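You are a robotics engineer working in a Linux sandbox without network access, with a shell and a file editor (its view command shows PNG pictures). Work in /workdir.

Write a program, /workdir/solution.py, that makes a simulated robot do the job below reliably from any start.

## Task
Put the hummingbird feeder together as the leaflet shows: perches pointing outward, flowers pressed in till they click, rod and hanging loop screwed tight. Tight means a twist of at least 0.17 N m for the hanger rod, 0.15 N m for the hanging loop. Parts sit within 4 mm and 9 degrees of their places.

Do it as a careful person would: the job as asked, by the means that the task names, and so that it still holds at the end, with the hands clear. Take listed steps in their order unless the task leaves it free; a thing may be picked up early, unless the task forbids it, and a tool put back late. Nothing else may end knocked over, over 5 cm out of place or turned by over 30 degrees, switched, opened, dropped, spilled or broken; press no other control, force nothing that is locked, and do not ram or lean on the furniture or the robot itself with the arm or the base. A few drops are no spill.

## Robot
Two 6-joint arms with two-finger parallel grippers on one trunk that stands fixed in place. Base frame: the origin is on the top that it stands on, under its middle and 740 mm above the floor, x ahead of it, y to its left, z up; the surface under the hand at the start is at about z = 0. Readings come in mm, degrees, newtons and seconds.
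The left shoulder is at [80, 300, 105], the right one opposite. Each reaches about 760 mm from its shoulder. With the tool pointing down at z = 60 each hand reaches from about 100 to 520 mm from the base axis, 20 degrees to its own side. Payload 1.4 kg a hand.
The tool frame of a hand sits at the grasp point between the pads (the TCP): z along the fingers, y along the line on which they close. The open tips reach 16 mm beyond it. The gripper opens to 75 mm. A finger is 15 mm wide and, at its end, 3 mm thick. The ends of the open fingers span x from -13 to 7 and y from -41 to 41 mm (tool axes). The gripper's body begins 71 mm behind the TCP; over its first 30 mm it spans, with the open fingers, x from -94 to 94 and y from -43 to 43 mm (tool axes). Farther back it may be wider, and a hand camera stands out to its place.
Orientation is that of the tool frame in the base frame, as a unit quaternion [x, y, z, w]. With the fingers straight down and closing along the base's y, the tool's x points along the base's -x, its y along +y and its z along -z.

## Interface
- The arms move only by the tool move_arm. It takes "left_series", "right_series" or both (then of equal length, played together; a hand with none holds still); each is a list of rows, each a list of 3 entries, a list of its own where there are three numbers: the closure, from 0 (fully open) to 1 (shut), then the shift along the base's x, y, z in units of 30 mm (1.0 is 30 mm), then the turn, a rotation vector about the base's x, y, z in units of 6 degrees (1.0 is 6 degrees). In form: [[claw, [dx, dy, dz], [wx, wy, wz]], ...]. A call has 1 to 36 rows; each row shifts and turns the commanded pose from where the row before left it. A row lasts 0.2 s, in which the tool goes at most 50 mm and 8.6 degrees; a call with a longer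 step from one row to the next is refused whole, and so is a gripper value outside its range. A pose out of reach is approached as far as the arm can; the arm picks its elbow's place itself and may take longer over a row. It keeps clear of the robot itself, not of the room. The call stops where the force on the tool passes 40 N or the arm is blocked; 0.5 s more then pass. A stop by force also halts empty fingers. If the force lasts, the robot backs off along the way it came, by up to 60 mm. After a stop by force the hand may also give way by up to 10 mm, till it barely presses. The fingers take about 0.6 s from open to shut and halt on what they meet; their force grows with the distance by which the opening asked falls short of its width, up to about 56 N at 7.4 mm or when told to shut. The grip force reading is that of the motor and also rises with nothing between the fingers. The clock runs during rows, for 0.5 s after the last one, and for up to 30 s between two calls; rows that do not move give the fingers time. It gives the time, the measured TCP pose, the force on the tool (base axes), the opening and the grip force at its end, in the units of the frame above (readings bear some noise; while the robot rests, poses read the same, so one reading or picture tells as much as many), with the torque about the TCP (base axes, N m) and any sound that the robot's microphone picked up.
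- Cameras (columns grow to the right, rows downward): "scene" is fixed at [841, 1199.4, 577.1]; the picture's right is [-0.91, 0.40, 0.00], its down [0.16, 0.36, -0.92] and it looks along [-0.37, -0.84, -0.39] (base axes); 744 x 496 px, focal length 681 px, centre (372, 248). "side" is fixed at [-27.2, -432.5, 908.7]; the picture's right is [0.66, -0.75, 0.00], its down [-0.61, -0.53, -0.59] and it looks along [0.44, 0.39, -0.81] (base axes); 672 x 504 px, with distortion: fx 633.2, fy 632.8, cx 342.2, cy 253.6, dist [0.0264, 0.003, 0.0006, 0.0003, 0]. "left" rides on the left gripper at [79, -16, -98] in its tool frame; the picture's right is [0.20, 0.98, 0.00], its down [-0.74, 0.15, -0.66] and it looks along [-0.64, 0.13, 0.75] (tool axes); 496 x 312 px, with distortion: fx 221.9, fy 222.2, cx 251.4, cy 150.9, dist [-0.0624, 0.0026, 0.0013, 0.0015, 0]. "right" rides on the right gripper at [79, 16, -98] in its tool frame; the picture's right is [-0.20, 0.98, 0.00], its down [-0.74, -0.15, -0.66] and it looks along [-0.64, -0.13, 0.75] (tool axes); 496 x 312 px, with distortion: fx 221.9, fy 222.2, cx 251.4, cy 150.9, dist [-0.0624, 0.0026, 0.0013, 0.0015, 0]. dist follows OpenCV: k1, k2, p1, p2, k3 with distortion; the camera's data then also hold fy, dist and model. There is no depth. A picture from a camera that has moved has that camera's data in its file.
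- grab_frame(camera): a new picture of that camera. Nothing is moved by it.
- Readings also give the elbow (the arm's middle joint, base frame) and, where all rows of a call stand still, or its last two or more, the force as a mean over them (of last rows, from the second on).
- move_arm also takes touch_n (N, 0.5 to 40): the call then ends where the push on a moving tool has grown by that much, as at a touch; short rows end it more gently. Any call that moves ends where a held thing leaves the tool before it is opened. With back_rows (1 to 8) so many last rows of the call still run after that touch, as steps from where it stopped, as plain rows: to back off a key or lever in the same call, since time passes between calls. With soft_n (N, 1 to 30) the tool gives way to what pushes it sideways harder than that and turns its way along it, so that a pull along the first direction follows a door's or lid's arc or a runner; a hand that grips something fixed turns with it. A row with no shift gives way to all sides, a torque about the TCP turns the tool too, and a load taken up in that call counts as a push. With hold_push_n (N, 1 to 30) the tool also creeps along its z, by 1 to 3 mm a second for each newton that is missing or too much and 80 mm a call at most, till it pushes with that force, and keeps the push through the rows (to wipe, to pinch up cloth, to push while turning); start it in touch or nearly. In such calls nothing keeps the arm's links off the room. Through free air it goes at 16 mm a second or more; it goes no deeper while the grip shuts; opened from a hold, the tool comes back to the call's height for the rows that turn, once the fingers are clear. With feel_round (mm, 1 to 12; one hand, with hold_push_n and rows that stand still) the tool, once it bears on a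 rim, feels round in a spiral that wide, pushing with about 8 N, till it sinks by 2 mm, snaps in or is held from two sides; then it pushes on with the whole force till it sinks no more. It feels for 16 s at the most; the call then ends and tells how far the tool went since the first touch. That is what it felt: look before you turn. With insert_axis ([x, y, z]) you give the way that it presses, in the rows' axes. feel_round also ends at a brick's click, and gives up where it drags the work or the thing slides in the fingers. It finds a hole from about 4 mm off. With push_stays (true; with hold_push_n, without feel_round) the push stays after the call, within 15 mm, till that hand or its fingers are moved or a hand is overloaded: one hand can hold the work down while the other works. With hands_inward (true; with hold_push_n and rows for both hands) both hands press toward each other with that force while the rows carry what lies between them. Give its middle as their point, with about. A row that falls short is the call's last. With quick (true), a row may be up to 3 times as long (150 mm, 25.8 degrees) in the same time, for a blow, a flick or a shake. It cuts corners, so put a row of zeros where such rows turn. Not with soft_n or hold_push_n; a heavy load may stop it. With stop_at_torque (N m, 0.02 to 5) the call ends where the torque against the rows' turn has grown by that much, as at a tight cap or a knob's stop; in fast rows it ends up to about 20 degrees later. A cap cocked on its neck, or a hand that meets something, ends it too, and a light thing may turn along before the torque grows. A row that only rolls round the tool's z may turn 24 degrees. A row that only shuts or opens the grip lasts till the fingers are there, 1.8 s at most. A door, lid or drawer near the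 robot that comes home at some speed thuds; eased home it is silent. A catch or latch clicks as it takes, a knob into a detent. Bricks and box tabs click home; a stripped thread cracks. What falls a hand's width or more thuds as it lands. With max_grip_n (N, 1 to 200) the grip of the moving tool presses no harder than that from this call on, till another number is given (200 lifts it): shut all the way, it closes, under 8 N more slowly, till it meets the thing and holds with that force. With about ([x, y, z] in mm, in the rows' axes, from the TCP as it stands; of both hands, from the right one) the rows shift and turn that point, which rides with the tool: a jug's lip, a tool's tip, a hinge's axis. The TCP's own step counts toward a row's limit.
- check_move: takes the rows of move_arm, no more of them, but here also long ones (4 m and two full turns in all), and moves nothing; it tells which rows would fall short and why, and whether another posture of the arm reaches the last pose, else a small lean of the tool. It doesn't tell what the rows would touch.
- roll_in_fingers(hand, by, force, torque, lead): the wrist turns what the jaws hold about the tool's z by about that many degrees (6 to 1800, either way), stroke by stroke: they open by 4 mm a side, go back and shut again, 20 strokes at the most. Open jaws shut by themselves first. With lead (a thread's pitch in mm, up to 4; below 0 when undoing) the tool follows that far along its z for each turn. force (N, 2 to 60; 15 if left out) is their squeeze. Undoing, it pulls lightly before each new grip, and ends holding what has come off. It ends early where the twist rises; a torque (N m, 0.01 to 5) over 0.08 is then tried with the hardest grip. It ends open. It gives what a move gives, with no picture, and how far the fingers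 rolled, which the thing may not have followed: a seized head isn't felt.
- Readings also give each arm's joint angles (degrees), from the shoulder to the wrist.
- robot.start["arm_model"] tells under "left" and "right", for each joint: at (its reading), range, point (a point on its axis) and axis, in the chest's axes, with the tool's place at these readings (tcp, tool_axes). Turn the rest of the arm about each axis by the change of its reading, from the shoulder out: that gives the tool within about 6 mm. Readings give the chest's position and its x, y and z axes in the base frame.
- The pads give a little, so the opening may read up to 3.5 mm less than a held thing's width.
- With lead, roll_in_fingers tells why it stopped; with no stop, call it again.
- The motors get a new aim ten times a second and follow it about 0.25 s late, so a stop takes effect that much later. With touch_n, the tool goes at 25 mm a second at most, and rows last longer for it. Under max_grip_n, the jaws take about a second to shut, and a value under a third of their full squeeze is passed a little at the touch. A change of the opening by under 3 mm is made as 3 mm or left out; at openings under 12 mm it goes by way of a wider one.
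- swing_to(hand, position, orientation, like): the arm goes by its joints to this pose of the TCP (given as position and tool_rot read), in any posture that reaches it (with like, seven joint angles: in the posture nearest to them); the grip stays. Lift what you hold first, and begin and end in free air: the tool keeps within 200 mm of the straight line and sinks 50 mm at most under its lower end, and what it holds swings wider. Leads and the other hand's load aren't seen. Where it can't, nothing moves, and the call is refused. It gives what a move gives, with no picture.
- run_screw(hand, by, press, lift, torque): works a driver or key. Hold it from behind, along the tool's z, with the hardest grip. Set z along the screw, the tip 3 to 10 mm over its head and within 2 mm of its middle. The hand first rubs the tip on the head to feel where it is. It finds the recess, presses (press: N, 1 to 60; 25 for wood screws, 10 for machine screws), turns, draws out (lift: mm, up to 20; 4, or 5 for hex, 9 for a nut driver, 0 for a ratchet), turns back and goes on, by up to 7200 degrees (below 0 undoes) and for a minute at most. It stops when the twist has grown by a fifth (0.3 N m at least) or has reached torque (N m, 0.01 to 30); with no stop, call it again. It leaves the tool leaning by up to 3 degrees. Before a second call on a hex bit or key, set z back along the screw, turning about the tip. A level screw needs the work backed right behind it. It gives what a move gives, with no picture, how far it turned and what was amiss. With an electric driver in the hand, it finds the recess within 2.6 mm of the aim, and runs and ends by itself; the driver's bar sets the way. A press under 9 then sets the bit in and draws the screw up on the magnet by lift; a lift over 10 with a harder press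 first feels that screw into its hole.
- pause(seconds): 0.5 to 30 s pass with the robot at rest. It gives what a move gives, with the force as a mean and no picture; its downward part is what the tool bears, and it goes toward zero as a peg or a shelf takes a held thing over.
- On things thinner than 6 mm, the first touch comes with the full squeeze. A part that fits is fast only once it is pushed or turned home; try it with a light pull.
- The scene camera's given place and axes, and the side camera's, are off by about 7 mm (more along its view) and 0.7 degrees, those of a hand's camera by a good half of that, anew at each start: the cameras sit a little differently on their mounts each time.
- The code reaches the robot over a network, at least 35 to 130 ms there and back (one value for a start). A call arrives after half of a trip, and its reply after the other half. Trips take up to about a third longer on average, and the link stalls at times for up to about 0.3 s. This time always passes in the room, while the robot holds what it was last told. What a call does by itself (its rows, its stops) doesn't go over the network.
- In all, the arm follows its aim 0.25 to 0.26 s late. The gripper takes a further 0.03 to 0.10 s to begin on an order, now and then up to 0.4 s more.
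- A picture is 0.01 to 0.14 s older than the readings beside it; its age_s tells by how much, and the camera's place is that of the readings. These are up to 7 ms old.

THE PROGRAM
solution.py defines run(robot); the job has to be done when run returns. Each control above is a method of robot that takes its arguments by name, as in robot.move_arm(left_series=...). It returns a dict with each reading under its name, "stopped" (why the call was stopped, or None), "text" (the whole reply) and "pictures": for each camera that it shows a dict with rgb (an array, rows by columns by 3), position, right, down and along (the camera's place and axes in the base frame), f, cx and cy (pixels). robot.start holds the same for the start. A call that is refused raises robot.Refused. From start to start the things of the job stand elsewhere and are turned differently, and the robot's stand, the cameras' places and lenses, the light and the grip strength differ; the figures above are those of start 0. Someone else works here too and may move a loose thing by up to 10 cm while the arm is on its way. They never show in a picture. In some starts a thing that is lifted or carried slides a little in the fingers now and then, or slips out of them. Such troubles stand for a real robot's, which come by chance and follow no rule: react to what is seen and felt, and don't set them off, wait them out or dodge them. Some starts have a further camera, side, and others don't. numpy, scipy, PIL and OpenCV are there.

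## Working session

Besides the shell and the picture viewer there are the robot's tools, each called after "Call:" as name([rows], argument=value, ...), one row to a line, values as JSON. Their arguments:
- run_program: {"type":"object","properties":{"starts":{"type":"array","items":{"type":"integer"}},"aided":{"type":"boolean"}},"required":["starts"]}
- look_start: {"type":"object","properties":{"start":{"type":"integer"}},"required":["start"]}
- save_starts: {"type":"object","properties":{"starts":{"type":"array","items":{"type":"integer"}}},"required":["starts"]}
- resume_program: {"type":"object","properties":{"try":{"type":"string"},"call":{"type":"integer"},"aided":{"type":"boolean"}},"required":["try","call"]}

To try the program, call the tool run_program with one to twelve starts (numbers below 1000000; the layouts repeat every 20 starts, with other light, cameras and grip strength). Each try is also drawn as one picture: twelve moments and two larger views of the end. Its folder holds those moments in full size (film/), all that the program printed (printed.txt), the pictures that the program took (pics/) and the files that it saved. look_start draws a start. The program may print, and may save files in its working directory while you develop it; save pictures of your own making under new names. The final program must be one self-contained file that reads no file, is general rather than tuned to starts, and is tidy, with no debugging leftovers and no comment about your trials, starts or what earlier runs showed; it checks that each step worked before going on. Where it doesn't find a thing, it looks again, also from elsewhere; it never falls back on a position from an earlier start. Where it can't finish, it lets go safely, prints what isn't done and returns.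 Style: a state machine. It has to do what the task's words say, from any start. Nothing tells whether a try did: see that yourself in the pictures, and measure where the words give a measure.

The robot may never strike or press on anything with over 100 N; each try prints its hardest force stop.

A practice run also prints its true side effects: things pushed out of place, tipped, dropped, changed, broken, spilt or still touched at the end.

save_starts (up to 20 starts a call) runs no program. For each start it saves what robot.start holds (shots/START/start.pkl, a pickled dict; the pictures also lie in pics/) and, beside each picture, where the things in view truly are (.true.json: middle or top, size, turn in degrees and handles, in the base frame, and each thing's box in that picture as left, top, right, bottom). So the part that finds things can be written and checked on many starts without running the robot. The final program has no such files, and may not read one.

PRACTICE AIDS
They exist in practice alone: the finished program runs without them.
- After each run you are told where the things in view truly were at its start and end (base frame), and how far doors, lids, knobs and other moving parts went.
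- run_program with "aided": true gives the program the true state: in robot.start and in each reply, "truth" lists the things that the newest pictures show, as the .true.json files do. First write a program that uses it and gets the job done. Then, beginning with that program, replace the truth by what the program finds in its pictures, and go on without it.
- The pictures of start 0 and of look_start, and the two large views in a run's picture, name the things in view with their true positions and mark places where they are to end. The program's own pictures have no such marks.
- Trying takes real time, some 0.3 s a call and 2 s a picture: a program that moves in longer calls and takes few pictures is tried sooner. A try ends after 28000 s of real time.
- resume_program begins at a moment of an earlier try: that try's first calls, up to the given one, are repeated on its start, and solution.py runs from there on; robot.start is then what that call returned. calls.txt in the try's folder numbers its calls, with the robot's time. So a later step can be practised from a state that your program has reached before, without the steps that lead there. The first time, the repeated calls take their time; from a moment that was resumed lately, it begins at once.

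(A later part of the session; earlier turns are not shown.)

```bash
cd /workdir; cat src/p30_body.py src/p40_arm.py
```

```text
# ---------------------------------------------------------------- the arms' geometry
SIDES = {"left": 1, "right": -1}
LOWEST = np.array([-148, -88, 2, -88, -88, -118]) * DEG
HIGHEST = np.array([148, 118, 175, 88, 88, 118]) * DEG
WRIST_TO_TCP = np.array([44.0, 0.0, 166.2])
FOREARM, FOREARM_BEND = np.hypot(60, 245), np.arctan2(60, 245)
WIDEST = 75.0

# A finger in slices along the tool's z: z, back edge, front edge, inner face, outer face.
FINGER_SLICES = np.array([[-55, -82, 6.8, 4.0, 23.0], [-48, -64, 6.7, 3.2, 21.8], [-33, -46.2, 6.7, 2.0, 15.7],
                          [-18, -33.5, 6.9, 1.2, 8.7], [-3, -18.8, 6.4, 0.0, 5.6], [8, -9.7, 6.4, 0.0, 3.9],
                          [13, -4.9, 6.6, 0.0, 2.5], [14, -2.2, 4.5, 0.0, 2.0]])


def spins(axis, angles):
    """A stack of rotations about one axis of the frame."""
    i, j = (axis + 1) % 3, (axis + 2) % 3
    T = np.tile(np.eye(4), (len(angles), 1, 1))
    T[:, i, i] = T[:, j, j] = np.cos(angles)
    T[:, j, i] = np.sin(angles)
    T[:, i, j] = -T[:, j, i]
    return T


def link_frames(side, Q):
    """Frames of the upper arm, forearm, wrist, wrist's end and tool for rows of joint angles."""
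    a, b, c, d, e, f = np.atleast_2d(Q).T
    upper = shift(60, 300 * side) @ spins(2, a) @ shift(20, 0, 105) @ spins(1, b)
    fore = upper @ shift(z=264) @ spins(1, c)
    wrist = fore @ shift(-60, 0, 245) @ spins(1, d)
    end = wrist @ shift(z=74) @ spins(0, -e)
    return upper, fore, wrist, end, end @ spins(2, f) @ shift(*WRIST_TO_TCP)


def forward(side, q):
    return link_frames(side, q)[-1][0]


def inverse(side, T):
    """Joint angles for a tool pose or a stack of them; NaN where the arm is too short."""
    R = T[..., :3, :3]
    W = T[..., :3, 3] - R @ WRIST_TO_TCP - (60, 300 * side, 0)
    a = np.arctan2(W[..., 1], W[..., 0])
    ahead = np.cos(a)[..., None] * R[..., 0, :] + np.sin(a)[..., None] * R[..., 1, :]
    across = np.cos(a)[..., None] * R[..., 1, :] - np.sin(a)[..., None] * R[..., 0, :]
    pitch = np.arctan2(ahead[..., 2], R[..., 2, 2]) % (2 * np.pi)
    r = np.hypot(W[..., 0], W[..., 1]) - 20 - 74 * np.sin(pitch)
    z = W[..., 2] - 105 - 74 * np.cos(pitch)
    cosine = (r * r + z * z - 264 ** 2 - FOREARM ** 2) / (2 * 264 * FOREARM)
    bend = np.arccos(np.where(np.abs(cosine) < 1, cosine, np.nan))
    b = np.arctan2(r, z) - np.arctan2(FOREARM * np.sin(bend), 264 + FOREARM * np.cos(bend))
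    c = bend + FOREARM_BEND
    return np.stack([a, b, c, pitch - b - c, np.arcsin(np.clip(across[..., 2], -1, 1)),
                     np.arctan2(across[..., 0], across[..., 1])], -1)


def room_in_joints(Q):
    """Degrees left to the nearest joint limit or to the stretched elbow."""
    room = np.minimum(np.minimum(Q - LOWEST, HIGHEST - Q).min(-1), Q[..., 2] - FOREARM_BEND - 15 * DEG) / DEG
    return np.where(np.isnan(room), -99.0, room)


def jacobian(side, q):
    """Shift (mm) and turn of the tool for a radian of each joint."""
    T = link_frames(side, q + 1e-5 * np.vstack([np.zeros(6), np.eye(6)]))[-1]
    turn = T[1:, :3, :3] @ T[0, :3, :3].T
    return np.c_[T[1:, :3, 3] - T[0, :3, 3], turn[:, 2, 1], turn[:, 0, 2], turn[:, 1, 0]].T / 1e-5


def weight_torques(side, q):
    """About what the arm's own weight does to each joint, in N m."""
    _, fore, wrist, _, tool = link_frames(side, q + 1e-4 * np.vstack([np.zeros(6), np.eye(6)]))
    height = 0.9 * (tool @ (-35, 0, -100, 1))[:, 2] + 1.2 * wrist[:, 2, 3] + 1.5 * fore[:, 2, 3]
    return (height[0] - height[1:]) * 98.1


def finger_mesh(width, material=FINGER):
    return union([loft([rect(back, front, *sorted((s * (width / 2 + inner), s * (width / 2 + outer))), z)
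                        for z, back, front, inner, outer in FINGER_SLICES], material) for s in (1, -1)])


def jaw_base_mesh(width):
    return box(-90, 7.5, -width / 2 - 25, width / 2 + 25, -62, -46, FINGER) + box(-90, 10, -50, 50, -85, -58, FINGER)


def string_of_balls(start, end, radius, count):
    return np.c_[np.linspace(start, end, count), np.full(count, float(radius))]


def finger_balls():
    """Balls (x, y, z, radius) that fill the finger on the +y side of shut jaws."""
    balls = []
    for z in (13.5, 10, 6, 1.5, -4, -10, -17, -25, -34, -44, -54):
        back, front, inner, outer = (np.interp(z, FINGER_SLICES[:, 0], FINGER_SLICES[:, k]) for k in range(1, 5))
        r, y = (outer - inner) / 2, (outer + inner) / 2
        balls.append(string_of_balls((back + r, y, z), (front - r, y, z), r, int((front - back) / (2.5 + 1.3 * r)) + 1))
    return np.vstack(balls)


FINGER_BALLS = finger_balls()
LINK_BALLS = [string_of_balls((0, 0, 30), (0, 0, 264), 45, 5),
              np.vstack([string_of_balls((-60, 0, 30), (-60, 0, 190), 38, 4), [[-60, 0, 245, 45]]]),
              np.array([[-50, 0, 74, 42], [0, 0, 45, 36]], float),
              np.array([[0, 0, 0, 38], [0, 0, 40, 36]], float)]


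def hand_balls(side, width):
    """Balls that fill the fingers, the gripper's body and its camera, in the tool's frame."""
    finger = FINGER_BALLS + (0, width / 2, 0, 0)
    rail = [(x, y, -72, 14) for x in (-78, -55, -32, -5) for y in (-34, -12, 12, 34)]
    rest = [(-44, 0, -98, 36), (-75, 0, -95, 20), (5, -6 * side, -110, 8), (25, -9 * side, -110, 8),
            (45, -12 * side, -110, 8), (62, -14 * side, -110, 8), (88, -18 * side, -108, 21)]
    return np.vstack([finger, finger * (1, -1, 1, 1), rail, rest])


def carry(frames, balls):
    """Balls in each of a stack of frames."""
    centres = balls[:, :3] @ frames[:, :3, :3].transpose(0, 2, 1) + frames[:, None, :3, 3]
    return np.concatenate([centres, np.broadcast_to(balls[:, 3:], centres.shape[:2] + (1,))], -1)


def stated_mount(side):
    return stated_pose({"right": (0.202 * side, 0.979, 0), "down": (-0.739, 0.153 * side, -0.657),
                        "along": (-0.643, 0.132 * side, 0.754), "position": (78.7, -16.2 * side, -98.8)})


# ---------------------------------------------------------------- moving an arm
STIFFNESS = np.array([80, 80, 80, 10, 10, 10.0])                 # N m for a radian
FRICTION = np.array([0.29, 0.32, 0.32, 0.52, 0.58, 0.48]) * DEG  # how far an unloaded joint trails its aim
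DRAG = 0.115 / STIFFNESS                                         # and how much farther for a N m of load
GIVE = np.array([0.04, 0.04, 0.05, 0.33, 0.7, 0.4]) * DEG        # unread bending for a N m
PLAY = np.array([0.1, 0.05, 0.01, 0.01, 0.03, 0.05]) * DEG       # unread slack in the gears
RUN_UP = np.array([1.2, 1.2, 1.2, 1.8, 1.8, 1.8]) * DEG
FREE, NOD = np.zeros(6), np.eye(6)[1]
DEBUG = True


class Trouble(Exception):
    """A step did not work out; the state machine decides what to try next."""


class Lag:
    """How far each joint comes to rest behind its aim, learnt as the arm moves."""

    def __init__(self):
        self.weights = np.tile([1.0, 0.0, 0.0], (6, 1))
        self.doubt = np.tile(np.diag([0.15, 0.4, 0.12 * DEG]) ** 2, (6, 1, 1))

    @staticmethod
    def terms(load, direction):
        return np.stack([direction * (FRICTION + DRAG * np.abs(load)), DRAG * load, np.ones_like(load)], -1)

    def expect(self, load, direction):
        return (self.terms(load, direction) * self.weights).sum(-1)

    def learn(self, joints, load, direction, lag):
        misses = np.clip(lag - self.expect(load, direction), -0.5 * DEG, 0.5 * DEG)
        for k in np.flatnonzero(joints):
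            terms = self.terms(load, direction)[k]
            gain = self.doubt[k] @ terms / (terms @ self.doubt[k] @ terms + (0.18 * DEG) ** 2)
            self.weights[k] += gain * misses[k]
            self.doubt[k] += np.diag([0.01, 0.02, 0.015 * DEG]) ** 2 - np.outer(gain, terms @ self.doubt[k])


class Arm:
    """One arm. Poses are true ones: the readings are corrected by what calibration has found."""

    def __init__(self, robot, name):
        self.robot, self.name, self.side = robot, name, SIDES[name]
        self.base, self.offsets, self.mount = np.eye(4), np.zeros(6), stated_mount(self.side)
        self.lag, self.direction = Lag(), np.zeros(6)
        self.push = FREE               # force and torque that the tool is told to exert
        self.closure, self.squeeze = 0.0, 200
        self.load = self.hold = None   # the thing in the fingers, and its pose in the tool's frame
        self.heard = ""
        self.take(robot.start)
        self.aim = self.read.copy()

    def take(self, reply):
        self.reply, key = reply, self.name + "_"
        self.read = inverse(self.side, pose(Rotation.from_quat(reply[key + "tool_rot"]).as_matrix(), reply[key + "position"]))
        self.felt = np.r_[reply.get(key + "mean force", reply[key + "wrist_force"]), reply[key + "ft_torque"]]
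        self.width = reply[key + "grip_width"]
        self.heard += " " + str(reply.get("heard", ""))

    def torques(self, q, wrench):
        return jacobian(self.side, q).T @ (wrench * [1e-3, 1e-3, 1e-3, 1, 1, 1]) if wrench.any() else np.zeros(6)

    @property
    def bent(self):
        """The joint angles as read, with the bending and slack that the motors don't see."""
        load = weight_torques(self.side, self.read) - self.torques(self.read, self.push)
        return self.read + GIVE * load - PLAY * self.direction

    @property
    def q(self):
        return self.bent + self.offsets

    @property
    def pose(self):
        return self.tools(self.q)[0]

    def tools(self, Q):
        return self.base @ link_frames(self.side, Q)[-1]

    def reach(self, tools):
        return inverse(self.side, inv(self.base) @ tools)

    def body(self, Q, tool_balls):
        """Balls that fill the whole arm, for each of some postures."""
        return np.concatenate([carry(self.base @ F, balls) for F, balls in zip(link_frames(self.side, Q), LINK_BALLS + [tool_balls])], 1)

    def balls(self, width=None):
        balls = hand_balls(self.side, self.width if width is None else width)
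        return balls if self.load is None else np.vstack([balls, carry(self.hold[None], self.load.kind.balls)[0]])

    def resync(self):
        """Gives the arm an absolute aim where it stands, in free air."""
        T = forward(self.side, self.read)
        self.aim = self.read.copy()
        self.take(self.robot.swing_to(hand=self.name, position=T[:3, 3].tolist(),
                                      orientation=Rotation.from_matrix(T[:3, :3]).as_quat().tolist()))

    def rows(self, aims):
        rows, before = [], forward(self.side, self.aim)
        for T in link_frames(self.side, aims)[-1]:
            step, turn = (T[:3, 3] - before[:3, 3]) / 30, rotvec(T[:3, :3] @ before[:3, :3].T) / (6 * DEG)
            parts = int(max(norm(step) / 1.6, norm(turn) / 1.4)) + 1
            rows += [[self.closure, (step / parts).tolist(), (turn / parts).tolist()]] * parts
            before = T
        return rows

    def send(self, aims, still=2, **extra):
        """Plays joint aims, one a row; raises Trouble if the robot did not go through with them."""
        aims = np.clip(aims, LOWEST + 0.3 * DEG, HIGHEST - 0.3 * DEG)
        rows = self.rows(aims) + [[self.closure, [0, 0, 0], [0, 0, 0]]] * still
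        for first in range(0, len(rows), 36):
            reply = self.robot.move_arm(**{self.name + "_series": rows[first:first + 36]}, max_grip_n=self.squeeze, **extra)
            self.take(reply)
            short = [k for k in reply if "out of reach" in k]
            if reply["stopped"] or short:
                self.aim = self.read.copy()
                raise Trouble(f"the {self.name} arm was stopped: {reply['stopped'] or short[0]}")
        self.aim = aims[-1].copy()

    def follow(self, path, push=None, still=2, free=True, **extra):
        """Goes through true joint angles, each joint led by its lag, while what the tool exerts goes over to push."""
        push = self.push if push is None else push
        at, run, aims = self.q, np.zeros(6), []
        for q, share in zip(path, np.linspace(0, 1, len(path) + 1)[1:]):
            effort = self.torques(q, self.push + share * (push - self.push))
            load = weight_torques(self.side, q) - effort
            step = np.where(np.abs(q - at) > 0.06 * DEG, q - at, 0)
            run = np.where(step * run < 0, step, run + step)
            at, self.direction = at + step, np.where(run, np.sign(run), self.direction)
            aims.append(q - self.offsets - GIVE * load + PLAY * self.direction + effort / STIFFNESS
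                        + self.lag.expect(load, np.clip(run / (0.15 * DEG), -1, 1)))
        self.push = push
        self.send(np.array(aims), still, **extra)
        if free and still >= 2 and not push.any():
            self.lag.learn(np.abs(run) > 0.7 * DEG, load, self.direction, self.aim - self.read)

    def straight(self, A, B, step=8.0, turn=3.0):
        """Joint angles along the straight way between two poses."""
        count = int(max(np.array(gap(A, B)) / (step, turn))) + 1
        path = self.reach(np.array([blend(A, B, (k + 1) / count) for k in range(count)]))
        if room_in_joints(path).min() < -4:
            raise Trouble(f"the {self.name} arm cannot go straight there")
        return path

    def line(self, T, step=8.0, **how):
        self.follow(self.straight(self.pose, T, step), **how)

    def travel(self, corners):
        """Goes by the joints through corner postures, easing in and out of each leg."""
        path, at = [], self.q
        for q in corners:
            tools = self.tools(np.linspace(at, q, 9))
            length = np.sum([gap(A, B) for A, B in zip(tools, tools[1:])], 0)
            count = int(max(length / (32, 6.2))) + 2
            t = np.arange(1, count + 1) / count
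            path += list(at + (t - 0.5 * np.sin(2 * np.pi * t) / (2 * np.pi))[:, None] * (q - at))
            at = q
        self.follow(np.array(path))

    def lever(self, q, tip):
        """How a point of the tool moves for a radian of each joint."""
        points = self.tools(q + 1e-4 * np.vstack([np.zeros(6), np.eye(6)])) @ np.r_[tip, 1]
        return (points[1:, :3] - points[0, :3]).T / 1e-4

    def hover(self, T, tip, height=3.5, tolerance=0.45):
        """Stops where a nod of the shoulder alone brings the tool's tip to where pose T has it.

        The joints stick on small corrections, so every attempt is a fresh run-up."""
        target, lead = apply(T, tip), np.zeros(3)
        J = self.lever(self.reach(T), tip)
        signs = np.array([1, 1, 1, -1, -np.sign(J[:, 0] @ J[:, 4]) or 1, 1])
        run_up = signs * RUN_UP
        run_up[1] += max(J[2] @ run_up + 5, 0) / -J[2, 1]
        for attempt in range(9):
            q = self.reach(moved(T, lead)) + NOD * height / J[2, 1]
            self.follow(q - np.outer([1, 1, 0.6, 0.3, 0.1, 0], run_up))
            miss = apply(self.pose, tip) - target
            miss -= J[:, 1] * miss[2] / J[2, 1]
            if DEBUG: print('   hover', miss[:2], round((apply(self.pose, tip) - target)[2], 1))
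            if norm(miss) < tolerance + 0.06 * attempt:
                break
            lead -= miss / (attempt + 2)

    def nod(self, tip, height):
        """Lowers the tool's tip to a height by the shoulder alone."""
        turn = (height - apply(self.pose, tip)[2]) / self.lever(self.q, tip)[2, 1]
        self.follow(self.q + np.outer(np.linspace(0, turn, 5)[1:], NOD), free=False)

    def grip(self, width, squeeze=200):
        self.closure, self.squeeze = float(np.clip(1 - width / WIDEST, 0, 1)), squeeze
        self.send(self.aim[None], 2)

    def picture(self):
        """A view through the hand's camera, with the fingers as what blocks it."""
        view = View(self.robot.grab_frame(camera=self.name)["pictures"][self.name], self.pose @ self.mount,
                    (finger_mesh(self.width) + jaw_base_mesh(self.width)).at(inv(self.mount)))
        view.arm, view.bent, view.opening = self, self.bent, self.width
        return view
```

```bash
cd /workdir; cat src/p50_world.py src/p60_calib.py src/p70_find.py
```

```text
# ---------------------------------------------------------------- things and the room they take
def block(x0, x1, y0, y1, z0, z1, T=np.eye(4)):
    low, high = np.array([x0, y0, z0], float), np.array([x1, y1, z1], float)
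    return inv(T @ shift(*(low + high) / 2)), (high - low) / 2, 0.0


def drum(r, z0, z1, T=np.eye(4)):
    return block(-r, r, -r, r, z0, z1, T)[:2] + (r,)


def distance_to(solids, points):
    """Signed distance from points to the nearest of some blocks and drums."""
    nearest = np.full(len(points), np.inf)
    for frame, half, rounding in solids:
        x, y, z = (np.abs(apply(frame, points)) - half + (rounding, rounding, 0)).T
        flat = np.hypot(np.maximum(x, 0), np.maximum(y, 0)) + np.minimum(np.maximum(x, y), 0) - rounding
        nearest = np.minimum(nearest, np.hypot(np.maximum(flat, 0), np.maximum(z, 0)) + np.minimum(np.maximum(flat, z), 0))
    return nearest


class Kind:
    """A sort of thing: its mesh for the cameras and its solids for keeping clear of it."""

    def __init__(self, name, mesh, solids):
        self.name, self.mesh, self.solids = name, mesh, solids
        self.centre = (mesh.V.min(0) + mesh.V.max(0)) / 2
        self.size = np.linalg.norm(mesh.V - self.centre, axis=1).max()
        ends = mesh.V[mesh.edges()[0]]
        points = np.vstack([ends[:, 0] + t * (ends[:, 1] - ends[:, 0]) for t in (0, 0.25, 0.5, 0.75)])
        points = points[np.unique(np.round(points / (self.size / 3.5)), axis=0, return_index=True)[1]]
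        self.balls = np.c_[points, np.full(len(points), 2.0)]


QUARTERS = [pose(rz(k * np.pi / 2)) for k in range(4)]
BASIN = Kind("basin", make_basin(), [drum(71.3, 0, RIM_Z), block(-95, 95, -9, 9, 9, SOCKET_Z), block(-9, 9, -95, 95, 9, SOCKET_Z),
                                     drum(9, 0, 51.2), drum(3, 0, 68)])
COVER = Kind("cover", make_cover(), [drum(74.5, 0, 5.6), drum(16.8, 0, 19.6)])
FLOWER = Kind("flower", make_flower(), [drum(4.4, 0, 12), drum(15.5, 11.9, 20.5)])
PERCH = Kind("perch", make_perch(), [block(-4, 4, -4, 4, 0, 17), block(-6.6, 6.6, -6.6, 6.6, 17.3, 30.5),
                                     block(0, 32, -2.9, 2.9, 23, 28.8), block(29.4, 35.2, -21, 21, 23, 28.8)])
MOAT = Kind("moat", make_moat(), [drum(25, 0, 19.6)])
ROD = Kind("rod", make_rod(), [drum(12.3, 0, 17), drum(4, 0, 72), drum(9.3, 72, 75.5), drum(2.8, 0, 107)])
LOOP = Kind("loop", make_loop(), [drum(10.3, 0, 17), drum(16.3, -2.6, 2.6, pose(rx(np.pi / 2), (0, 0, 32.4)))])


class Thing:
    """Something on the table. Once it is mounted, place is its pose in the basin's frame."""

    def __init__(self, kind, T):
        self.kind, self.T, self.place = kind, T, None

    @property
    def centre(self):
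        return apply(self.T, self.kind.centre)


STAND = [drum(62, 0, 150, shift(60, 300 * side)) for side in (1, -1)] + [drum(62, 0, 70), drum(28, 0, 900)]


class World:
    def __init__(self, arms):
        self.arms, self.things = arms, []

    def all(self, kind):
        return [thing for thing in self.things if thing.kind is kind]

    def other(self, arm):
        return next(a for a in self.arms if a is not arm)

    def clearance(self, arm, Q, tool_balls, skip=(), other=True, far=45.0):
        """For each posture, the least distance from the arm to the table, the things and the rest of the robot."""
        balls = arm.body(Q, tool_balls)
        centres, radii = balls[..., :3], balls[..., 3] + 0.4 * np.clip(balls[..., 3] - 4, 0, 10)
        room = np.minimum(centres[..., 2] - radii, far)
        carried = [a.load for a in self.arms]
        for thing in self.things:
            if thing not in skip and thing not in carried:
                close = ((centres - thing.centre) ** 2).sum(-1) < (thing.kind.size + radii + far) ** 2
                room[close] = np.minimum(room[close], distance_to(thing.kind.solids, apply(inv(thing.T), centres[close])) - radii[close])
        upper, links = len(LINK_BALLS[0]), sum(map(len, LINK_BALLS[:2]))
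        close = centres[..., 0] < 125 + radii + far
        close[:, :links] = False
        room[close] = np.minimum(room[close], distance_to(STAND, centres[close]) - radii[close])
        big = links + np.flatnonzero(radii[0, links:] > 8)
        room = np.minimum(room.min(1), ball_gaps(balls[:, big], balls[:, :upper]))
        if other:
            mate = self.other(arm)
            theirs = mate.body(mate.q, mate.balls())
            room = np.minimum(room, ball_gaps(coarse(balls), coarse(theirs)) - 15)
        return room

    def way(self, arm, goal, tool_balls):
        """Corner postures of a way to a goal posture, as high and wide of things as is handy."""
        start = arm.q
        ends = self.clearance(arm, np.array([start, goal]), tool_balls)

        def strain(a, b, wish):
            """The cost of a leg; infinite if it comes too near anything."""
            Q = np.linspace(a, b, int(np.abs((b - a) * LEVERS).sum() / 16) + 2)
            away = np.abs((Q[:, None] - [start, goal]) * LEVERS).sum(-1)
            need = np.minimum((np.minimum(ends, wish) - 1.5 + 0.005 * (wish - 5) * away).min(1), wish)
            room = self.clearance(arm, Q, tool_balls)
            return np.inf if (room < need).any() else 16 * (1 + 5 * (1 - room / 45)).sum()

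        def cost(corners, wish):
            total = 60 * len(corners)
            for a, b in zip([start] + corners, corners):
                total += strain(a, b, wish) if total < np.inf else 0
            return total

        def lifted(q, share):
            return q + share * (RAISED - q) * (0, 1, 1, 0.5, 0, 0)

        def astray(q):
            return np.clip(lifted(q, random.uniform()) + random.normal(0, 0.3, 6) * random.uniform(), LOWEST + 0.1, HIGHEST - 0.1)

        plain = [[goal], [lifted((start + goal) / 2, 0.4), goal]] + [[lifted(start, s), lifted(goal, s), goal] for s in (0.2, 0.45, 1)]
        random = np.random.default_rng(0)
        for wish in (16, 10, 5):
            for batch in range(5):
                ways = [[astray(start), astray(goal), goal] for _ in range(10)] if batch else plain
                costs = [cost(corners, wish) for corners in ways]
                if min(costs) < np.inf:
                    return ways[int(np.argmin(costs))]
        raise Trouble(f"no free way for the {arm.name} arm")

    def go(self, arm, goal):
        """Takes an arm to a tool pose or a posture through free air."""
        arm.travel(self.way(arm, goal if goal.ndim == 1 else arm.reach(goal), arm.balls()))

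    def park(self, arm):
        q = RAISED + (arm.side * 40 * DEG, 0, 0, 0, 0, 0)
        if np.abs(arm.q - q).max() > 8 * DEG:
            self.go(arm, q)


RAISED = np.array([0, -22, 62, 75, 0, 0]) * DEG
LEVERS = np.array([450, 450, 400, 260, 180, 130.0])


def coarse(balls):
    """Fewer balls for the same body: the small ones are thinned out and swollen."""
    small = np.flatnonzero(balls[0, :, 3] <= 8)
    return np.concatenate([np.delete(balls, small, 1), balls[:, small[::5]] + (0, 0, 0, 5)], 1)


def ball_gaps(A, B):
    """The least gap between two sets of balls, for each of a stack of postures."""
    squares = (A[..., :3] ** 2).sum(-1)[..., None] + (B[..., :3] ** 2).sum(-1)[:, None] - 2 * A[..., :3] @ B[..., :3].transpose(0, 2, 1)
    return (np.sqrt(np.maximum(squares, 0)) - A[..., 3:] - B[:, None, :, 3]).min((1, 2))


# ---------------------------------------------------------------- calibration
def vantages(world, arm, point, near, far, count=500, room=25.0, steepest=55, seed=0):
    """Postures, drawn at random, from which the hand's camera sees a point between the open fingers."""
    random = np.random.default_rng(seed)
    lean, toward, roll = random.uniform(0, 1, (3, count)) * [[steepest * DEG], [2 * np.pi], [2 * np.pi]]
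    tools = spins(2, toward) @ spins(1, lean) @ spins(2, roll) @ pose(DOWNWARD)
    seen = np.c_[random.uniform(-0.12, 0.12, count), random.uniform(-0.38, -0.25, count), np.ones(count)]
    seen = apply(arm.mount, seen * random.uniform(near, far, (count, 1)))
    tools[:, :3, 3] = point - np.einsum("nij,nj->ni", tools[:, :3, :3], seen)
    eyes = (tools @ arm.mount)[:, :3, 3]
    Q = arm.reach(tools)
    Q = Q[(room_in_joints(Q) > 6) & (np.abs(Q[:, 4]) < 62 * DEG) & (unit(eyes - point)[:, 2] > 0.5)]
    return Q[world.clearance(arm, Q, arm.balls()) >= room] if len(Q) else Q


def finger_shadow(arm):
    """The pixels of a hand's camera that its own open gripper covers, with a margin."""
    view = View(arm.robot.start["pictures"][arm.name], stated_mount(arm.side))
    return view, cv2.dilate(view.silhouette(finger_mesh(WIDEST) + jaw_base_mesh(WIDEST)), np.ones((17, 17), np.uint8)) > 0


def lookouts(world, arm, spots, count, seed=0):
    """High postures from which the hand's camera gets several good looks at each of some spots."""
    random = np.random.default_rng(seed)
    Q = random.uniform(np.array([-75, -40, 25, 20, -70, -112]) * DEG, np.array([75, 60, 120, 82, 70, 112]) * DEG, (12000, 6))
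    cameras = arm.tools(Q) @ arm.mount
    Q = Q[(cameras[:, 2, 2] < -0.72) & (np.abs(cameras[:, 2, 3] - 340) < 110) & (room_in_joints(Q) > 5)][:500]
    Q = Q[world.clearance(arm, Q, arm.balls()) >= 35]
    view, shadow = finger_shadow(arm)
    quality = []
    for camera in arm.tools(Q) @ arm.mount:
        P = apply(inv(camera), spots)
        pixels, sight = view.pixels(P), spots - camera[:3, 3]
        seen = view.inside(pixels, 18) & (P[:, 2] > 0.6 * np.linalg.norm(P, axis=1))
        seen[seen] = ~shadow[tuple(pixels[seen, ::-1].astype(int).T)]
        quality.append(seen * np.minimum(330 / np.linalg.norm(P, axis=1), 1) ** 2 * np.clip(-2.5 * unit(sight)[:, 2] - 0.8, 0, 1))
    chosen, wanted = [], np.ones(len(spots))
    while len(chosen) < min(count, len(Q)):
        apart = np.min([np.linalg.norm(Q - q, axis=1) for q in chosen] + [np.ones(len(Q))], 0)
        best = int(np.argmax(quality @ wanted * apart))
        chosen.append(Q[best])
        wanted = wanted * (1 - 0.7 * quality[best])
    return tour(arm.q, chosen)


def tour(start, postures):
    """Postures in a handy order."""
    order, left = [start], list(postures)
    while left:
        order.append(left.pop(int(np.abs((np.array(left) - order[-1]) * LEVERS).sum(1).argmin())))
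    return order[1:]


def varied(Q, start, count):
    """Some of the postures, far apart from each other, in a handy order."""
    weights, chosen = np.array([1, 1, 1, 1.5, 1.5, 0.6]), [Q[np.linalg.norm(Q - Q.mean(0), axis=1).argmin()]]
    while len(chosen) < min(count, len(Q)):
        chosen.append(Q[np.linalg.norm((Q[:, None] - chosen) * weights, axis=2).min(1).argmax()])
    return tour(start, chosen)


def whitener(info, shift_mm, turn_deg):
    """Scales a pose's misfit by its uncertainty, with a floor for what the models leave out."""
    return np.linalg.cholesky(np.linalg.inv(np.linalg.inv(info) + np.linalg.inv(spread(shift_mm, turn_deg)))).T


def fit_fingers(arm, views):
    """Where an arm's own open fingers lie in its pictures, in the frame of the stated camera mount."""
    mount, mesh = stated_mount(arm.side), finger_mesh(WIDEST, BLACK)
    own = [copy.copy(view) for view in views if view.arm is arm and view.opening > WIDEST - 0.5][-6:]
    for view in own:
        view.T, view.blockers = mount, jaw_base_mesh(WIDEST).at(inv(mount))
    return fit(own, mesh, np.eye(4), spread(4, 0.35), reach=16, centre=mount[:3, 3])


class Sighting:
    """A level-standing thing as fitted in one view, in the frame of that view's camera."""

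    def __init__(self, view, thing, found):
        self.arm, self.bent, self.thing = view.arm, view.bent, thing
        self.T = inv(view.T) @ found.T
        self.scale = whitener(found.info, 0.4, 0.12) @ np.kron(np.eye(2), view.T[:3, :3])


CALIBRATION_SPREAD = np.r_[4, 4, 4, np.array([0.3, 0.3, 0.3, 0.7, 0.5, 0.5, 2.5, 2.5, 2.5, 0.3, 0.6]) * DEG, 4, 4, 4]


def arm_model(side, x):
    """Base, joint offsets and camera mount for parameters in units of their usual spread."""
    mount_shift, mount_turn, offsets, lean, tcp_shift = np.split(x * CALIBRATION_SPREAD, [3, 6, 12, 14])
    R, q = rx(lean[0]) @ ry(lean[1] - 0.8 * DEG), np.array([0, 25, 76, 79, 0, 0]) * DEG
    base = pose(R, forward(side, q)[:3, 3] + tcp_shift - R @ forward(side, q + offsets)[:3, 3])
    return base, offsets, shift(*mount_shift) @ stated_mount(side) @ pose(rotation(mount_turn))


def calibrate(arms, sightings, fingers):
    """Sets the arms' models and the things' poses so that all sightings agree. Returns each one's misfit."""
    things = list(dict.fromkeys(s.thing for s in sightings))
    size = len(CALIBRATION_SPREAD)
    order = [k for arm in arms for k, s in enumerate(sightings) if s.arm is arm]

    def placed(x):
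        return {thing: pose(rz(turn * DEG + heading(thing.T[:3, 0])), (thing.T[0, 3] + dx, thing.T[1, 3] + dy, 0))
                for thing, (dx, dy, turn) in zip(things, x[size * len(arms):].reshape(-1, 3))}

    def misfits(x):
        poses, seen, own = placed(x), [], []
        for arm, values in zip(arms, np.split(x[:size * len(arms)], len(arms))):
            base, offsets, mount = arm_model(arm.side, values)
            mine = [s for s in sightings if s.arm is arm]
            cameras = base @ link_frames(arm.side, np.array([s.bent for s in mine]) + offsets)[-1] @ mount
            expected, found = np.linalg.inv(cameras) @ [poses[s.thing] for s in mine], np.array([s.T for s in mine])
            shifts = [((a - b) @ np.r_[s.thing.kind.centre, 1])[:3] for a, b, s in zip(expected, found, mine)]
            turns = rotvec(expected[:, :3, :3] @ found[:, :3, :3].transpose(0, 2, 1))
            seen += [s.scale @ miss for s, miss in zip(mine, np.c_[shifts, turns])]
            stated = stated_mount(arm.side)
            own.append(whitener(fingers[arm].info, 0.4, 0.25) @ difference(stated @ inv(mount), fingers[arm].T, stated[:3, 3]))
        return np.array(seen + own)

    x = np.zeros(size * len(arms) + 3 * len(things))
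    weights = np.r_[np.ones(size * len(arms)), np.full(3 * len(things), 0.02)]
    for tolerance in (30, 2.5):
        x = least_squares(lambda x: np.r_[misfits(x).ravel(), x * weights], x, loss="cauchy", f_scale=tolerance, ftol=1e-4, max_nfev=25).x
    result = np.linalg.norm(misfits(x), axis=1)[np.argsort(order)]
    for thing, T in placed(x).items():
        thing.T = T
    for arm, values in zip(arms, np.split(x[:size * len(arms)], len(arms))):
        arm.base, arm.offsets, arm.mount = arm_model(arm.side, values)
    return result


# ---------------------------------------------------------------- finding things
SPACING = 4.0
TABLE = np.stack(np.meshgrid(np.arange(40, 720, SPACING), np.arange(-720, 720, SPACING), indexing="ij"), -1)


def on_table(z, cells=TABLE):
    return np.concatenate([cells, np.full(cells.shape[:-1] + (1,), float(z))], -1)


def agreement(views, images, points):
    """What the views, on average, show at some points; low where hardly any of them sees the point."""
    total, weight = np.zeros(points.shape[:-1]), 0.15
    for view, image in zip(views, images):
        P = apply(inv(view.T), points.reshape(-1, 3))
        distance = np.linalg.norm(P, axis=1)
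        pixels = view.pixels(P).reshape(points.shape[:-1] + (2,))
        seen = ((P[:, 2] > 0.55 * distance) * np.minimum(350 / distance, 1) ** 2).reshape(total.shape)
        seen = seen * view.inside(pixels) * sample(view.clear, pixels)
        total, weight = total + seen * sample(image, pixels), weight + seen
    return total / weight


def peaks(level, apart, least, most=12):
    """The cells of a map of the table that stand out, the highest first."""
    level, found = level.copy(), []
    while len(found) < most and level.max() > least:
        cell = np.unravel_index(level.argmax(), level.shape)
        found.append(cell)
        level[np.linalg.norm(TABLE - TABLE[cell], axis=-1) < apart] = 0
    return found


def smooth(image, sigma):
    return cv2.GaussianBlur(image, (0, 0), sigma)


def sight_basin(view, T, turns=(0,)):
    """The basin as one view has it, when the view's own pose may be some degrees off."""
    if not view.inside(view.project(apply(T, BASIN.centre)), 25)[0]:
        return Fit(T)
    T = best_shift(view, BASIN.mesh, T, 42)
    return max((fit([view], BASIN.mesh, T @ pose(rz(turn * DEG)), spread(25, 8), reach=16, most=400) for turn in turns),
               key=lambda found: found.score * min(found.seen / 250, 1))


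def find_basin(views):
    level = smooth(agreement(views, [view.chance(GREEN) for view in views], on_table(22)), 30 / SPACING)
    for cell in peaks(level, 120, 0.15, 4):
        T = shift(*TABLE[cell])
        near = sorted(views, key=lambda view: norm(view.T[:3, 3] - T[:3, 3]) * (1 + norm(view.project(T[:3, 3])[0] - (250, 100)) / 200))
        found = max((sight_basin(view, T, range(0, 90, 15)) for view in near[:3]), key=lambda found: found.score * min(found.seen / 250, 1))
        if found.score > 0.62 and found.seen > 200:
            return pose(rz(heading(found.T[:3, 0])), (*found.T[:2, 3], 0))
    return None
```

```bash
cd /workdir; cat tmp/dev.py tmp/xlib.py tmp/vlib.py tmp/lay.py tmp/d1.py; cat solution.py
```

```text
import sys,glob,pickle,time,json,os
sys.path.insert(0,'/workdir/tmp')
for _f in sorted(glob.glob('/workdir/src/p[0-9][0-9]_*.py')): exec(compile(open(_f).read(),_f,'exec'))
from mont import mont
np.set_printoptions(precision=2,suppress=True,linewidth=200)
def overlay(view,items,half=None,size=380,gam=0.7,centre=None,others=None):
    """items: list of (mesh,T)"""
    outs=[Outline(view,m,T,others,500) for m,T in items]
    px=np.vstack([o.pixel for o in outs])
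    if centre is None: centre=(px.min(0)+px.max(0))/2 if len(px) else view.centre
    if half is None: half=(px.max(0)-px.min(0)).max()/2+8 if len(px) else 100
    s=size/2/half
    M=np.array([[s,0,(half-centre[0])*s],[0,s,(half-centre[1])*s]],float)
    im=cv2.warpAffine(np.ascontiguousarray(view.rgb[:,:,::-1]),M,(size,size),flags=cv2.INTER_CUBIC)
    im=(255*(np.clip(im,0,255)/255.)**gam).astype(np.uint8)
    for o in outs:
        for p,b in zip(o.pixel,o.border()):
            q=(p-centre+half)*s
            cv2.circle(im,(int(q[0]*16),int(q[1]*16)),14,(255,0,255) if b else (255,255,0),-1,cv2.LINE_AA,4)
    return im
def label(im,t):
    cv2.putText(im,str(t),(3,14),0,0.5,(0,0,0),3);cv2.putText(im,str(t),(3,14),0,0.5,(255,255,255),1);return im
# experiment helpers (aided)
from dev import *
from lay import layout
KN={'feeder basin':BASIN,'feeder cover':COVER,'feeding flower':FLOWER,'bird perch':PERCH,'ant moat':MOAT,'hanger rod':ROD,'hanging loop':LOOP}
TC={'basin':(0,0,34),'cover':(0,0,10),'flower':(0,0,10.5),'perch':(14.5,0,15.5),'moat':(0,0,10),'rod':(0,0,53.5),'loop':(0,0,25.5)}
LEAF=Kind('leaflet',box(-210,210,-96,96,0,265,WOOD),[block(-225,225,-12,40,0,330,pose(rx(-36*DEG),(0,-100,0)))])
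def tpose(t):
    k=KN[t['name']];R=rz(t['yaw']*DEG)@(ry if k is not LOOP else rx)(t['tilt']*DEG)
    return pose(R,np.array(t['centre'])-R@TC[k.name])
def truth_world(arms,things):
    W=World(arms)
    for t in things:
        if t['name'] in KN: W.things.append(Thing(KN[t['name']],tpose(t)))
        elif t['name']=='leaflet': W.things.append(Thing(LEAF,pose(rz(t['yaw']*DEG),t['centre'][:2]+[0])))
    return W
def do_calib(W,n=8):
    basin=W.all(BASIN)[0];S=[];F={}
    for arm in W.arms: arm.resync()
    for arm in W.arms: W.park(arm)
    for arm in W.arms:
        Q=vantages(W,arm,basin.centre,200,340,1500,40)
        vs=[]
        for q in varied(Q,arm.q,n):
            W.go(arm,q);v=arm.picture();vs.append(v)
            f=fit([v],BASIN.mesh,best_shift(v,BASIN.mesh,basin.T,36),spread(25,8),reach=16,most=400)
            if f.score>.55: S.append(Sighting(v,basin,f))
        F[arm]=fit_fingers(arm,vs);W.park(arm)
    m=calibrate(W.arms,S,F)
    print('cal',basin.T[:2,3],round(heading(basin.T[:3,0])/DEG,1),np.round(m,1))
    for a in W.arms: print(a.name,a.offsets/DEG,a.base[:3,3],rotvec(a.base[:3,:3])/DEG,a.mount[:3,3]-stated_mount(a.side)[:3,3],round(F[a].score,2))
def save_state(W,name):
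    pickle.dump(([{k:(v.__dict__ if k=='lag' else v) for k,v in a.__dict__.items() if k not in('robot','reply','load')} for a in W.arms],[(t.kind.name,t.T,t.place) for t in W.things],[W.things.index(a.load) if a.load else None for a in W.arms]),open(f'/workdir/tmp/st_{name}.pkl','wb'))
def load_state(robot,name):
    A,T,L=pickle.load(open(f'/workdir/tmp/st_{name}.pkl','rb'));arms=[Arm(robot,'left'),Arm(robot,'right')];W=World(arms)
    K={k.name:k for k in list(KN.values())+[LEAF]}
    for n,t,p in T: W.things.append(Thing(K[n],t));W.things[-1].place=p
    for a,d,l in zip(arms,A,L): lag=d.pop('lag',{});a.__dict__.update(d);a.lag.__dict__.update(lag);a.load=None if l is None else W.things[l]
    return W
class Counted:
    def __init__(s,robot): s.r=robot;s.n=0;s.start=robot.start;s.Refused=robot.Refused;s.last=robot.start
    def __getattr__(s,k):
        def f(**a):
            s.n+=1;s.last=getattr(s.r,k)(**a)
            for key,val in s.last.items():
                if key not in s.start and key not in('stopped','text') and 'mean force' not in key and 'joints allow' not in key and key not in('heard','taken') and k!='check_move': print('KEY',key,str(val)[:150])
            for w in ('click','crack','thud'):
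                if w in s.last.get('text',''): t=s.last['text'];i=t.index(w);print('TEXT',repr(t[max(0,i-60):i+60]))
            return s.last
        return f
def pinches(centre,closing,depth,step=10):
    out=[]
    for y in (np.array(closing,float),-np.array(closing,float)):
        z0=unit(np.cross(y,np.cross(-UP,y))) if abs(y[2])<.9 else X_AXIS
        for a in range(0,360,step):
            z=rotation(y*a*DEG)@z0
            out.append(pose(np.c_[np.cross(y,z),y,z],centre)@shift(1+(9-depth)*.4,0,-depth))
    return np.array(out)
def rate(W,arm,tools,width,lift=35,skip=(),other=False):
    up=tools.copy();up[:,2,3]+=lift
    Q0,Q1=arm.reach(tools),arm.reach(up)
    room=np.minimum(room_in_joints(Q0),room_in_joints(Q1));ok=room>3
    clear=np.full(len(tools),-9.)
    if ok.any():
        b=hand_balls(arm.side,width)
        clear[ok]=np.min([W.clearance(arm,Q0[ok]+t*(Q1-Q0)[ok],b,skip,other,15) for t in (0,.3,1)],0)
    tilt=np.arccos(np.clip(-tools[:,2,2],-1,1))/DEG
    return np.where(ok&(clear>.5),3*np.exp(-room/8)+4*np.exp(-np.maximum(clear,0)/2.5)+(tilt/40)**2,np.inf),room,clear
PICS=[]
def shot(v,items,text='',**k): PICS.append(label(overlay(v,items,**k),text))
def flush(name='m.png',cols=5):
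    if PICS: mont(PICS,name,cols)
def st(arm,ref=None):
    T=arm.pose
    return 'p %s%s F %s M %s w %.1f %s'%(T[:3,3] if ref is None else T[:3,3]-ref[:3,3],'' if ref is None else ' r %s'%(rotvec(T[:3,:3]@ref[:3,:3].T)/DEG),arm.felt[:3].round(1),arm.felt[3:],arm.width,arm.heard.strip())
def tr(robot,name): return [(t['centre'],t['yaw'],t['tilt']) for t in robot.last.get('truth',[]) if name in t['name']]
def near(W,kind,x,y): return min(W.all(kind),key=lambda t:np.hypot(t.centre[0]-x,t.centre[1]-y))
def choose(W,arm,thing,G,goal,w0,w1,skip=()):
    c0,_,_=rate(W,arm,G,w0);G1=goal@inv(thing.T)@G;c1,_,_=rate(W,arm,G1,w1,skip=skip)
    k=int(np.argmin(c0+c1));print('grasp',k,round(c0[k],1),round(c1[k],1),G[k][:3,2],G1[k][:3,2],G1[k][:3,0]);return inv(thing.T)@G[k]
def pick(W,arm,thing,rel,width,force,lift=40,prior=spread((10,10,1),(1,1,10))):
    arm.grip(width);W.go(arm,moved(thing.T@rel,[0,0,35]));m=thing.kind.mesh
    v=arm.picture();f=fit([v],m,best_shift(v,m,thing.T,14),prior,reach=8);shot(v,[(m,f.T)],'%.2f'%f.score)
    print('d',difference(f.T,thing.T,thing.kind.centre)*[1,1,1,57,57,57]);thing.T=f.T
    T=thing.T@rel;arm.line(T,5);arm.grip(0,force);arm.send(arm.aim[None],3);print('grip',st(arm,T),arm.reply[arm.name+'_grasp_force'])
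    arm.load,arm.hold=thing,inv(arm.pose)@thing.T
    arm.line(moved(T,[0,0,lift]))
    v=arm.picture();f=fit([v],m,arm.pose@arm.hold,spread(2,3),reach=8);shot(v,[(m,f.T)],'%.2f'%f.score)
    print('hold',difference(inv(arm.pose)@f.T,arm.hold,thing.kind.centre)*[1,1,1,57,57,57],arm.felt[:3]);arm.hold=inv(arm.pose)@f.T
def both(robot,arm,ref,place,tag,up=False,half=None,name=None,extra=None):
    m=arm.load.kind.mesh;v=arm.picture();o=m.at(arm.pose@arm.hold)
    fb=fit([v],ref.kind.mesh,ref.T,spread((4,4,1),(.5,.5,2)),reach=8,others=o if extra is None else o+extra,most=400)
    f=fit([v],m,arm.pose@arm.hold,spread(1,2),reach=4,others=ref.kind.mesh.at(fb.T))
    shot(v,[(m,f.T),(ref.kind.mesh,fb.T)],'%s %.2f %.2f'%(tag,f.score,fb.score),half=half,centre=None if half is None else v.project((ref.T@place)[:3,3]+[0,0,15])[0])
    if up: arm.hold=inv(arm.pose)@f.T;ref.T=fb.T
    rel=inv(fb.T@place)@f.T
    print(tag,'rel',rel[:3,3].round(1),(rotvec(rel[:3,:3])/DEG).round(1),'rd',(inv(ref.T@place)@arm.pose@arm.hold)[:3,3].round(1),'F',arm.felt[:3].round(1),[t for t in tr(robot,name or arm.load.kind.name) if np.hypot(*(t[0][:2]-f.T[:2,3]))<30],arm.heard.strip());return rel
def taps(robot,arm,ref,place,touch,half=None,n=8,extra=None):
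    W_=None;corr=np.zeros(3)
    for k in range(n):
        goal=ref.T@place@shift(*corr)
        arm.line(moved(goal,[0,0,touch+9])@inv(arm.hold),8,still=0)
        arm.line(moved(goal,[0,0,touch-4])@inv(arm.hold),2.0,free=False)
        rel=both(robot,arm,ref,place,k,half=half,extra=extra)
        if rel[2,3]<touch-1.8: break
        corr[:2]-=rel[:2,3]/(k+2)
    return goal
def rounds(centre,depth,leans=(0,10,20,30),axis=UP):
    out=[]
    for a in range(0,360,15):
        for l in leans:
            for s in ((1,-1) if l else (1,)): out.append(pose(rz(a*DEG)@ry(s*l*DEG)@DOWNWARD,centre)@shift(1+(9-depth)*.4,0,-depth))
    return np.array(out)
UNSEEN=Kind('unseen',box(100,900,-700,700,0,300,WOOD),[block(260,900,-700,700,0,130),block(0,900,-700,700,0,45),block(0,300,-700,700,0,340,pose(ry(35*DEG),(485,0,0)))])
TABLE_SPOTS=np.array([(x,y,10.) for x in range(80,641,40) for y in range(-600,641,40)])
def do_survey(W,n=6):
    things=W.things;W.things=[Thing(UNSEEN,np.eye(4))];vs=[]
    for arm in W.arms: arm.resync()
    for arm in W.arms: W.park(arm)
    for arm in W.arms:
        spots=TABLE_SPOTS[np.hypot(TABLE_SPOTS[:,0]-60,TABLE_SPOTS[:,1]-300*arm.side)<660]
        for q in lookouts(W,arm,spots,n): W.go(arm,q);vs.append(keep(arm.picture(),W,'survey'))
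        W.park(arm)
    W.things=things;return vs
VLOG=[]
def keep(v,W,tag):
    VLOG.append(dict(tag=tag,side=v.arm.side,bent=v.bent,opening=v.opening,other=W.other(v.arm).bent,pic=dict(rgb=v.rgb.astype(np.uint8),f=v.focal[0],fy=v.focal[1],cx=v.centre[0]+.5,cy=v.centre[1]+.5,dist=v.dist)));return v

class Mock:
    """kinematic stand-in for planner tests"""
    class Refused(Exception): pass
    def __init__(s,n):
        s.start=pickle.load(open(f'/workdir/shots/{n}/start.pkl','rb'));s.r=dict(s.start);s.r['stopped']=None;s.r['clock']=0.
        s.T={h:pose(Rotation.from_quat(s.r[h+'_tool_rot']).as_matrix(),s.r[h+'_position']) for h in SIDES}
    def out(s):
        for h,T in s.T.items(): s.r[h+'_position']=T[:3,3].tolist();s.r[h+'_tool_rot']=Rotation.from_matrix(T[:3,:3]).as_quat().tolist()
        return dict(s.r)
    def swing_to(s,**k): return s.out()
    def grab_frame(s,camera): return s.out()
    def move_arm(s,left_series=(),right_series=(),**k):
        for h,rows in (('left',left_series),('right',right_series)):
            for g,d,w in rows:
                T=s.T[h];s.T[h]=pose(rotation(np.array(w)*6*DEG)@T[:3,:3],T[:3,3]+np.array(d)*30);s.r[h+'_grip_width']=75*(1-g);s.r['clock']+=.2
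        s.r['clock']+=.6;return s.out()

def taps2(robot,arm,ref,place,touch,half=None,n=5,extra=None,name=None):
    for k in range(n):
        goal=moved(ref.T@place,[0,0,touch]);tip=arm.hold[:3,3]
        arm.hover(goal@inv(arm.hold),tip)
        rel=both(robot,arm,ref,place,'h%d'%k,half=half,extra=extra,name=name)
        arm.nod(tip,goal[2,3]-4.5)
        rel=both(robot,arm,ref,place,k,up=True,half=half,extra=extra,name=name)
        if rel[2,3]<touch-1.8: break
    return ref.T@place
def arc(arm,T,axis_pt,a0,a1,dz=0,step=8.):
    n=int(abs(a1-a0)/step)+1
    return arm.reach(np.array([moved(turned(T,rz((a0+(a1-a0)*(k+1)/n)*DEG),axis_pt),[0,0,dz*(k+1)/n]) for k in range(n)]))
def span(arm,T,axis_pt,room=5):
    a=np.arange(-180,181,5);Q=arm.reach(np.array([turned(T,rz(x*DEG),axis_pt) for x in a]));ok=room_in_joints(Q)>room
    i=j=36
    while i>0 and ok[i-1]: i-=1
    while j<72 and ok[j+1]: j+=1
    return a[i],a[j]
def assembly(W,T,parts):
    return Thing(Kind('asm',union([BASIN.mesh]+[k.mesh.at(p) for k,p in parts]),[]),T)
from xlib import *
class A0:
    def __init__(s,side,c): s.side=side;s.base,s.offsets,s.mount=c
    def cam(s,bent): return s.base@forward(s.side,bent+s.offsets)@s.mount
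def load_views(f):
    V,C=pickle.load(open(f,'rb'));A={1:A0(1,C[0]),-1:A0(-1,C[1])};out=[]
    for d in V:
        a=A[d['side']];v=View(d['pic'],a.cam(d['bent']),(finger_mesh(d['opening'])+jaw_base_mesh(d['opening'])).at(inv(a.mount)))
        v.arm,v.bent,v.opening,v.tag=a,d['bent'],d['opening'],d['tag'];out.append(v)
    return out,A
def crop(v,p,mm,size=330,gam=.75):
    c=v.project(p)[0];half=mm*222/apply(inv(v.T),p)[2];s=size/2/half
    im=cv2.warpAffine(np.ascontiguousarray(v.rgb[:,:,::-1]),np.array([[s,0,(half-c[0])*s],[0,s,(half-c[1])*s]],float),(size,size),flags=cv2.INTER_CUBIC)
    return (255*(np.clip(im,0,255)/255.)**gam).astype(np.uint8)
import json,glob,numpy as np
def layout(s):
    out=[]
    for f in glob.glob(f'/workdir/shots/{s}/pics/*.true.json'):
        for t in json.load(open(f))['things']:
            if not any(t['name']==o['name'] and t['centre']==o['centre'] for o in out): out.append(t)
    return out
if __name__=='__main__':
  for s in range(20):
    L=layout(s);g=lambda n:[t for t in L if n in t['name']]
    f=lambda t:'%d,%d'%tuple(t['centre'][:2])
    dl=lambda t:int(np.hypot(t['centre'][0]-60,t['centre'][1]-300));dr=lambda t:int(np.hypot(t['centre'][0]-60,t['centre'][1]+300))
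    b=g('basin')[0]
    print(s,'B',f(b),'L%d R%d'%(dl(b),dr(b)),'| P',[dl(t) for t in g('perch')],'F',[dl(t) for t in g('flower')],'| C',[dr(t) for t in g('cover')],'rod',[dr(t) for t in g('rod')],'M',[dr(t) for t in g('moat')],'lp',[dr(t) for t in g('loop')],'leaf',[f(t) for t in g('leaflet')])
from vlib import *
for s in (0,3):
    views,A=load_views(f'/workdir/runs/021_start{s}/v.pkl');views=views[:12]
    for v in views: v.T=forward(v.arm.side,v.bent)@stated_mount(v.arm.side);v.hide(np.zeros((0,4)))
    t=time.time();T=find_basin(views);print(T[:2,3],heading(T[:3,0])/DEG,time.time()-t)
    print([(round(f.score,2),int(f.seen)) for f in [sight_basin(v,T) for v in views]],time.time()-t)
    mont([v.rgb[:,:,::-1].astype(np.uint8) for v in views],f'o{s}.png',4)
import sys;sys.path.insert(0,'/workdir/tmp')
from xlib import *
def run(robot):
    robot=Counted(robot)
    W=load_state(robot,'l3');L,R=W.arms;B=W.all(BASIN)[0];T,ax,at,lo,hi=pickle.load(open('/workdir/tmp/l3x.pkl','rb'))
    def rep(tag):
        robot.grab_frame(camera='right');print(tag,'F',R.felt[:3].round(1),'M',R.felt[3:],'w',R.width,'psi %.1f'%(wrap(heading(R.pose[:3,1])-heading(T[:3,1]))/DEG),[(t[0][2],t[1],t[2]) for t in tr(robot,'loop')],[t[1] for t in tr(robot,'rod')],[t[:2] for t in tr(robot,'basin')],R.heard.strip())
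    rep('start');R.grip(0,200);rep('shut')
    for n in (0,0,0,8,8,8,16,16):
        R.follow(arc(R,T,ax,at,at-4.5,0,2),push=np.r_[0,0,-n,0,0,0.],free=False,still=0);at-=4.5;rep('n%d'%n)
    R.line(R.pose,push=FREE,free=False);R.grip(46);rep('open')
```

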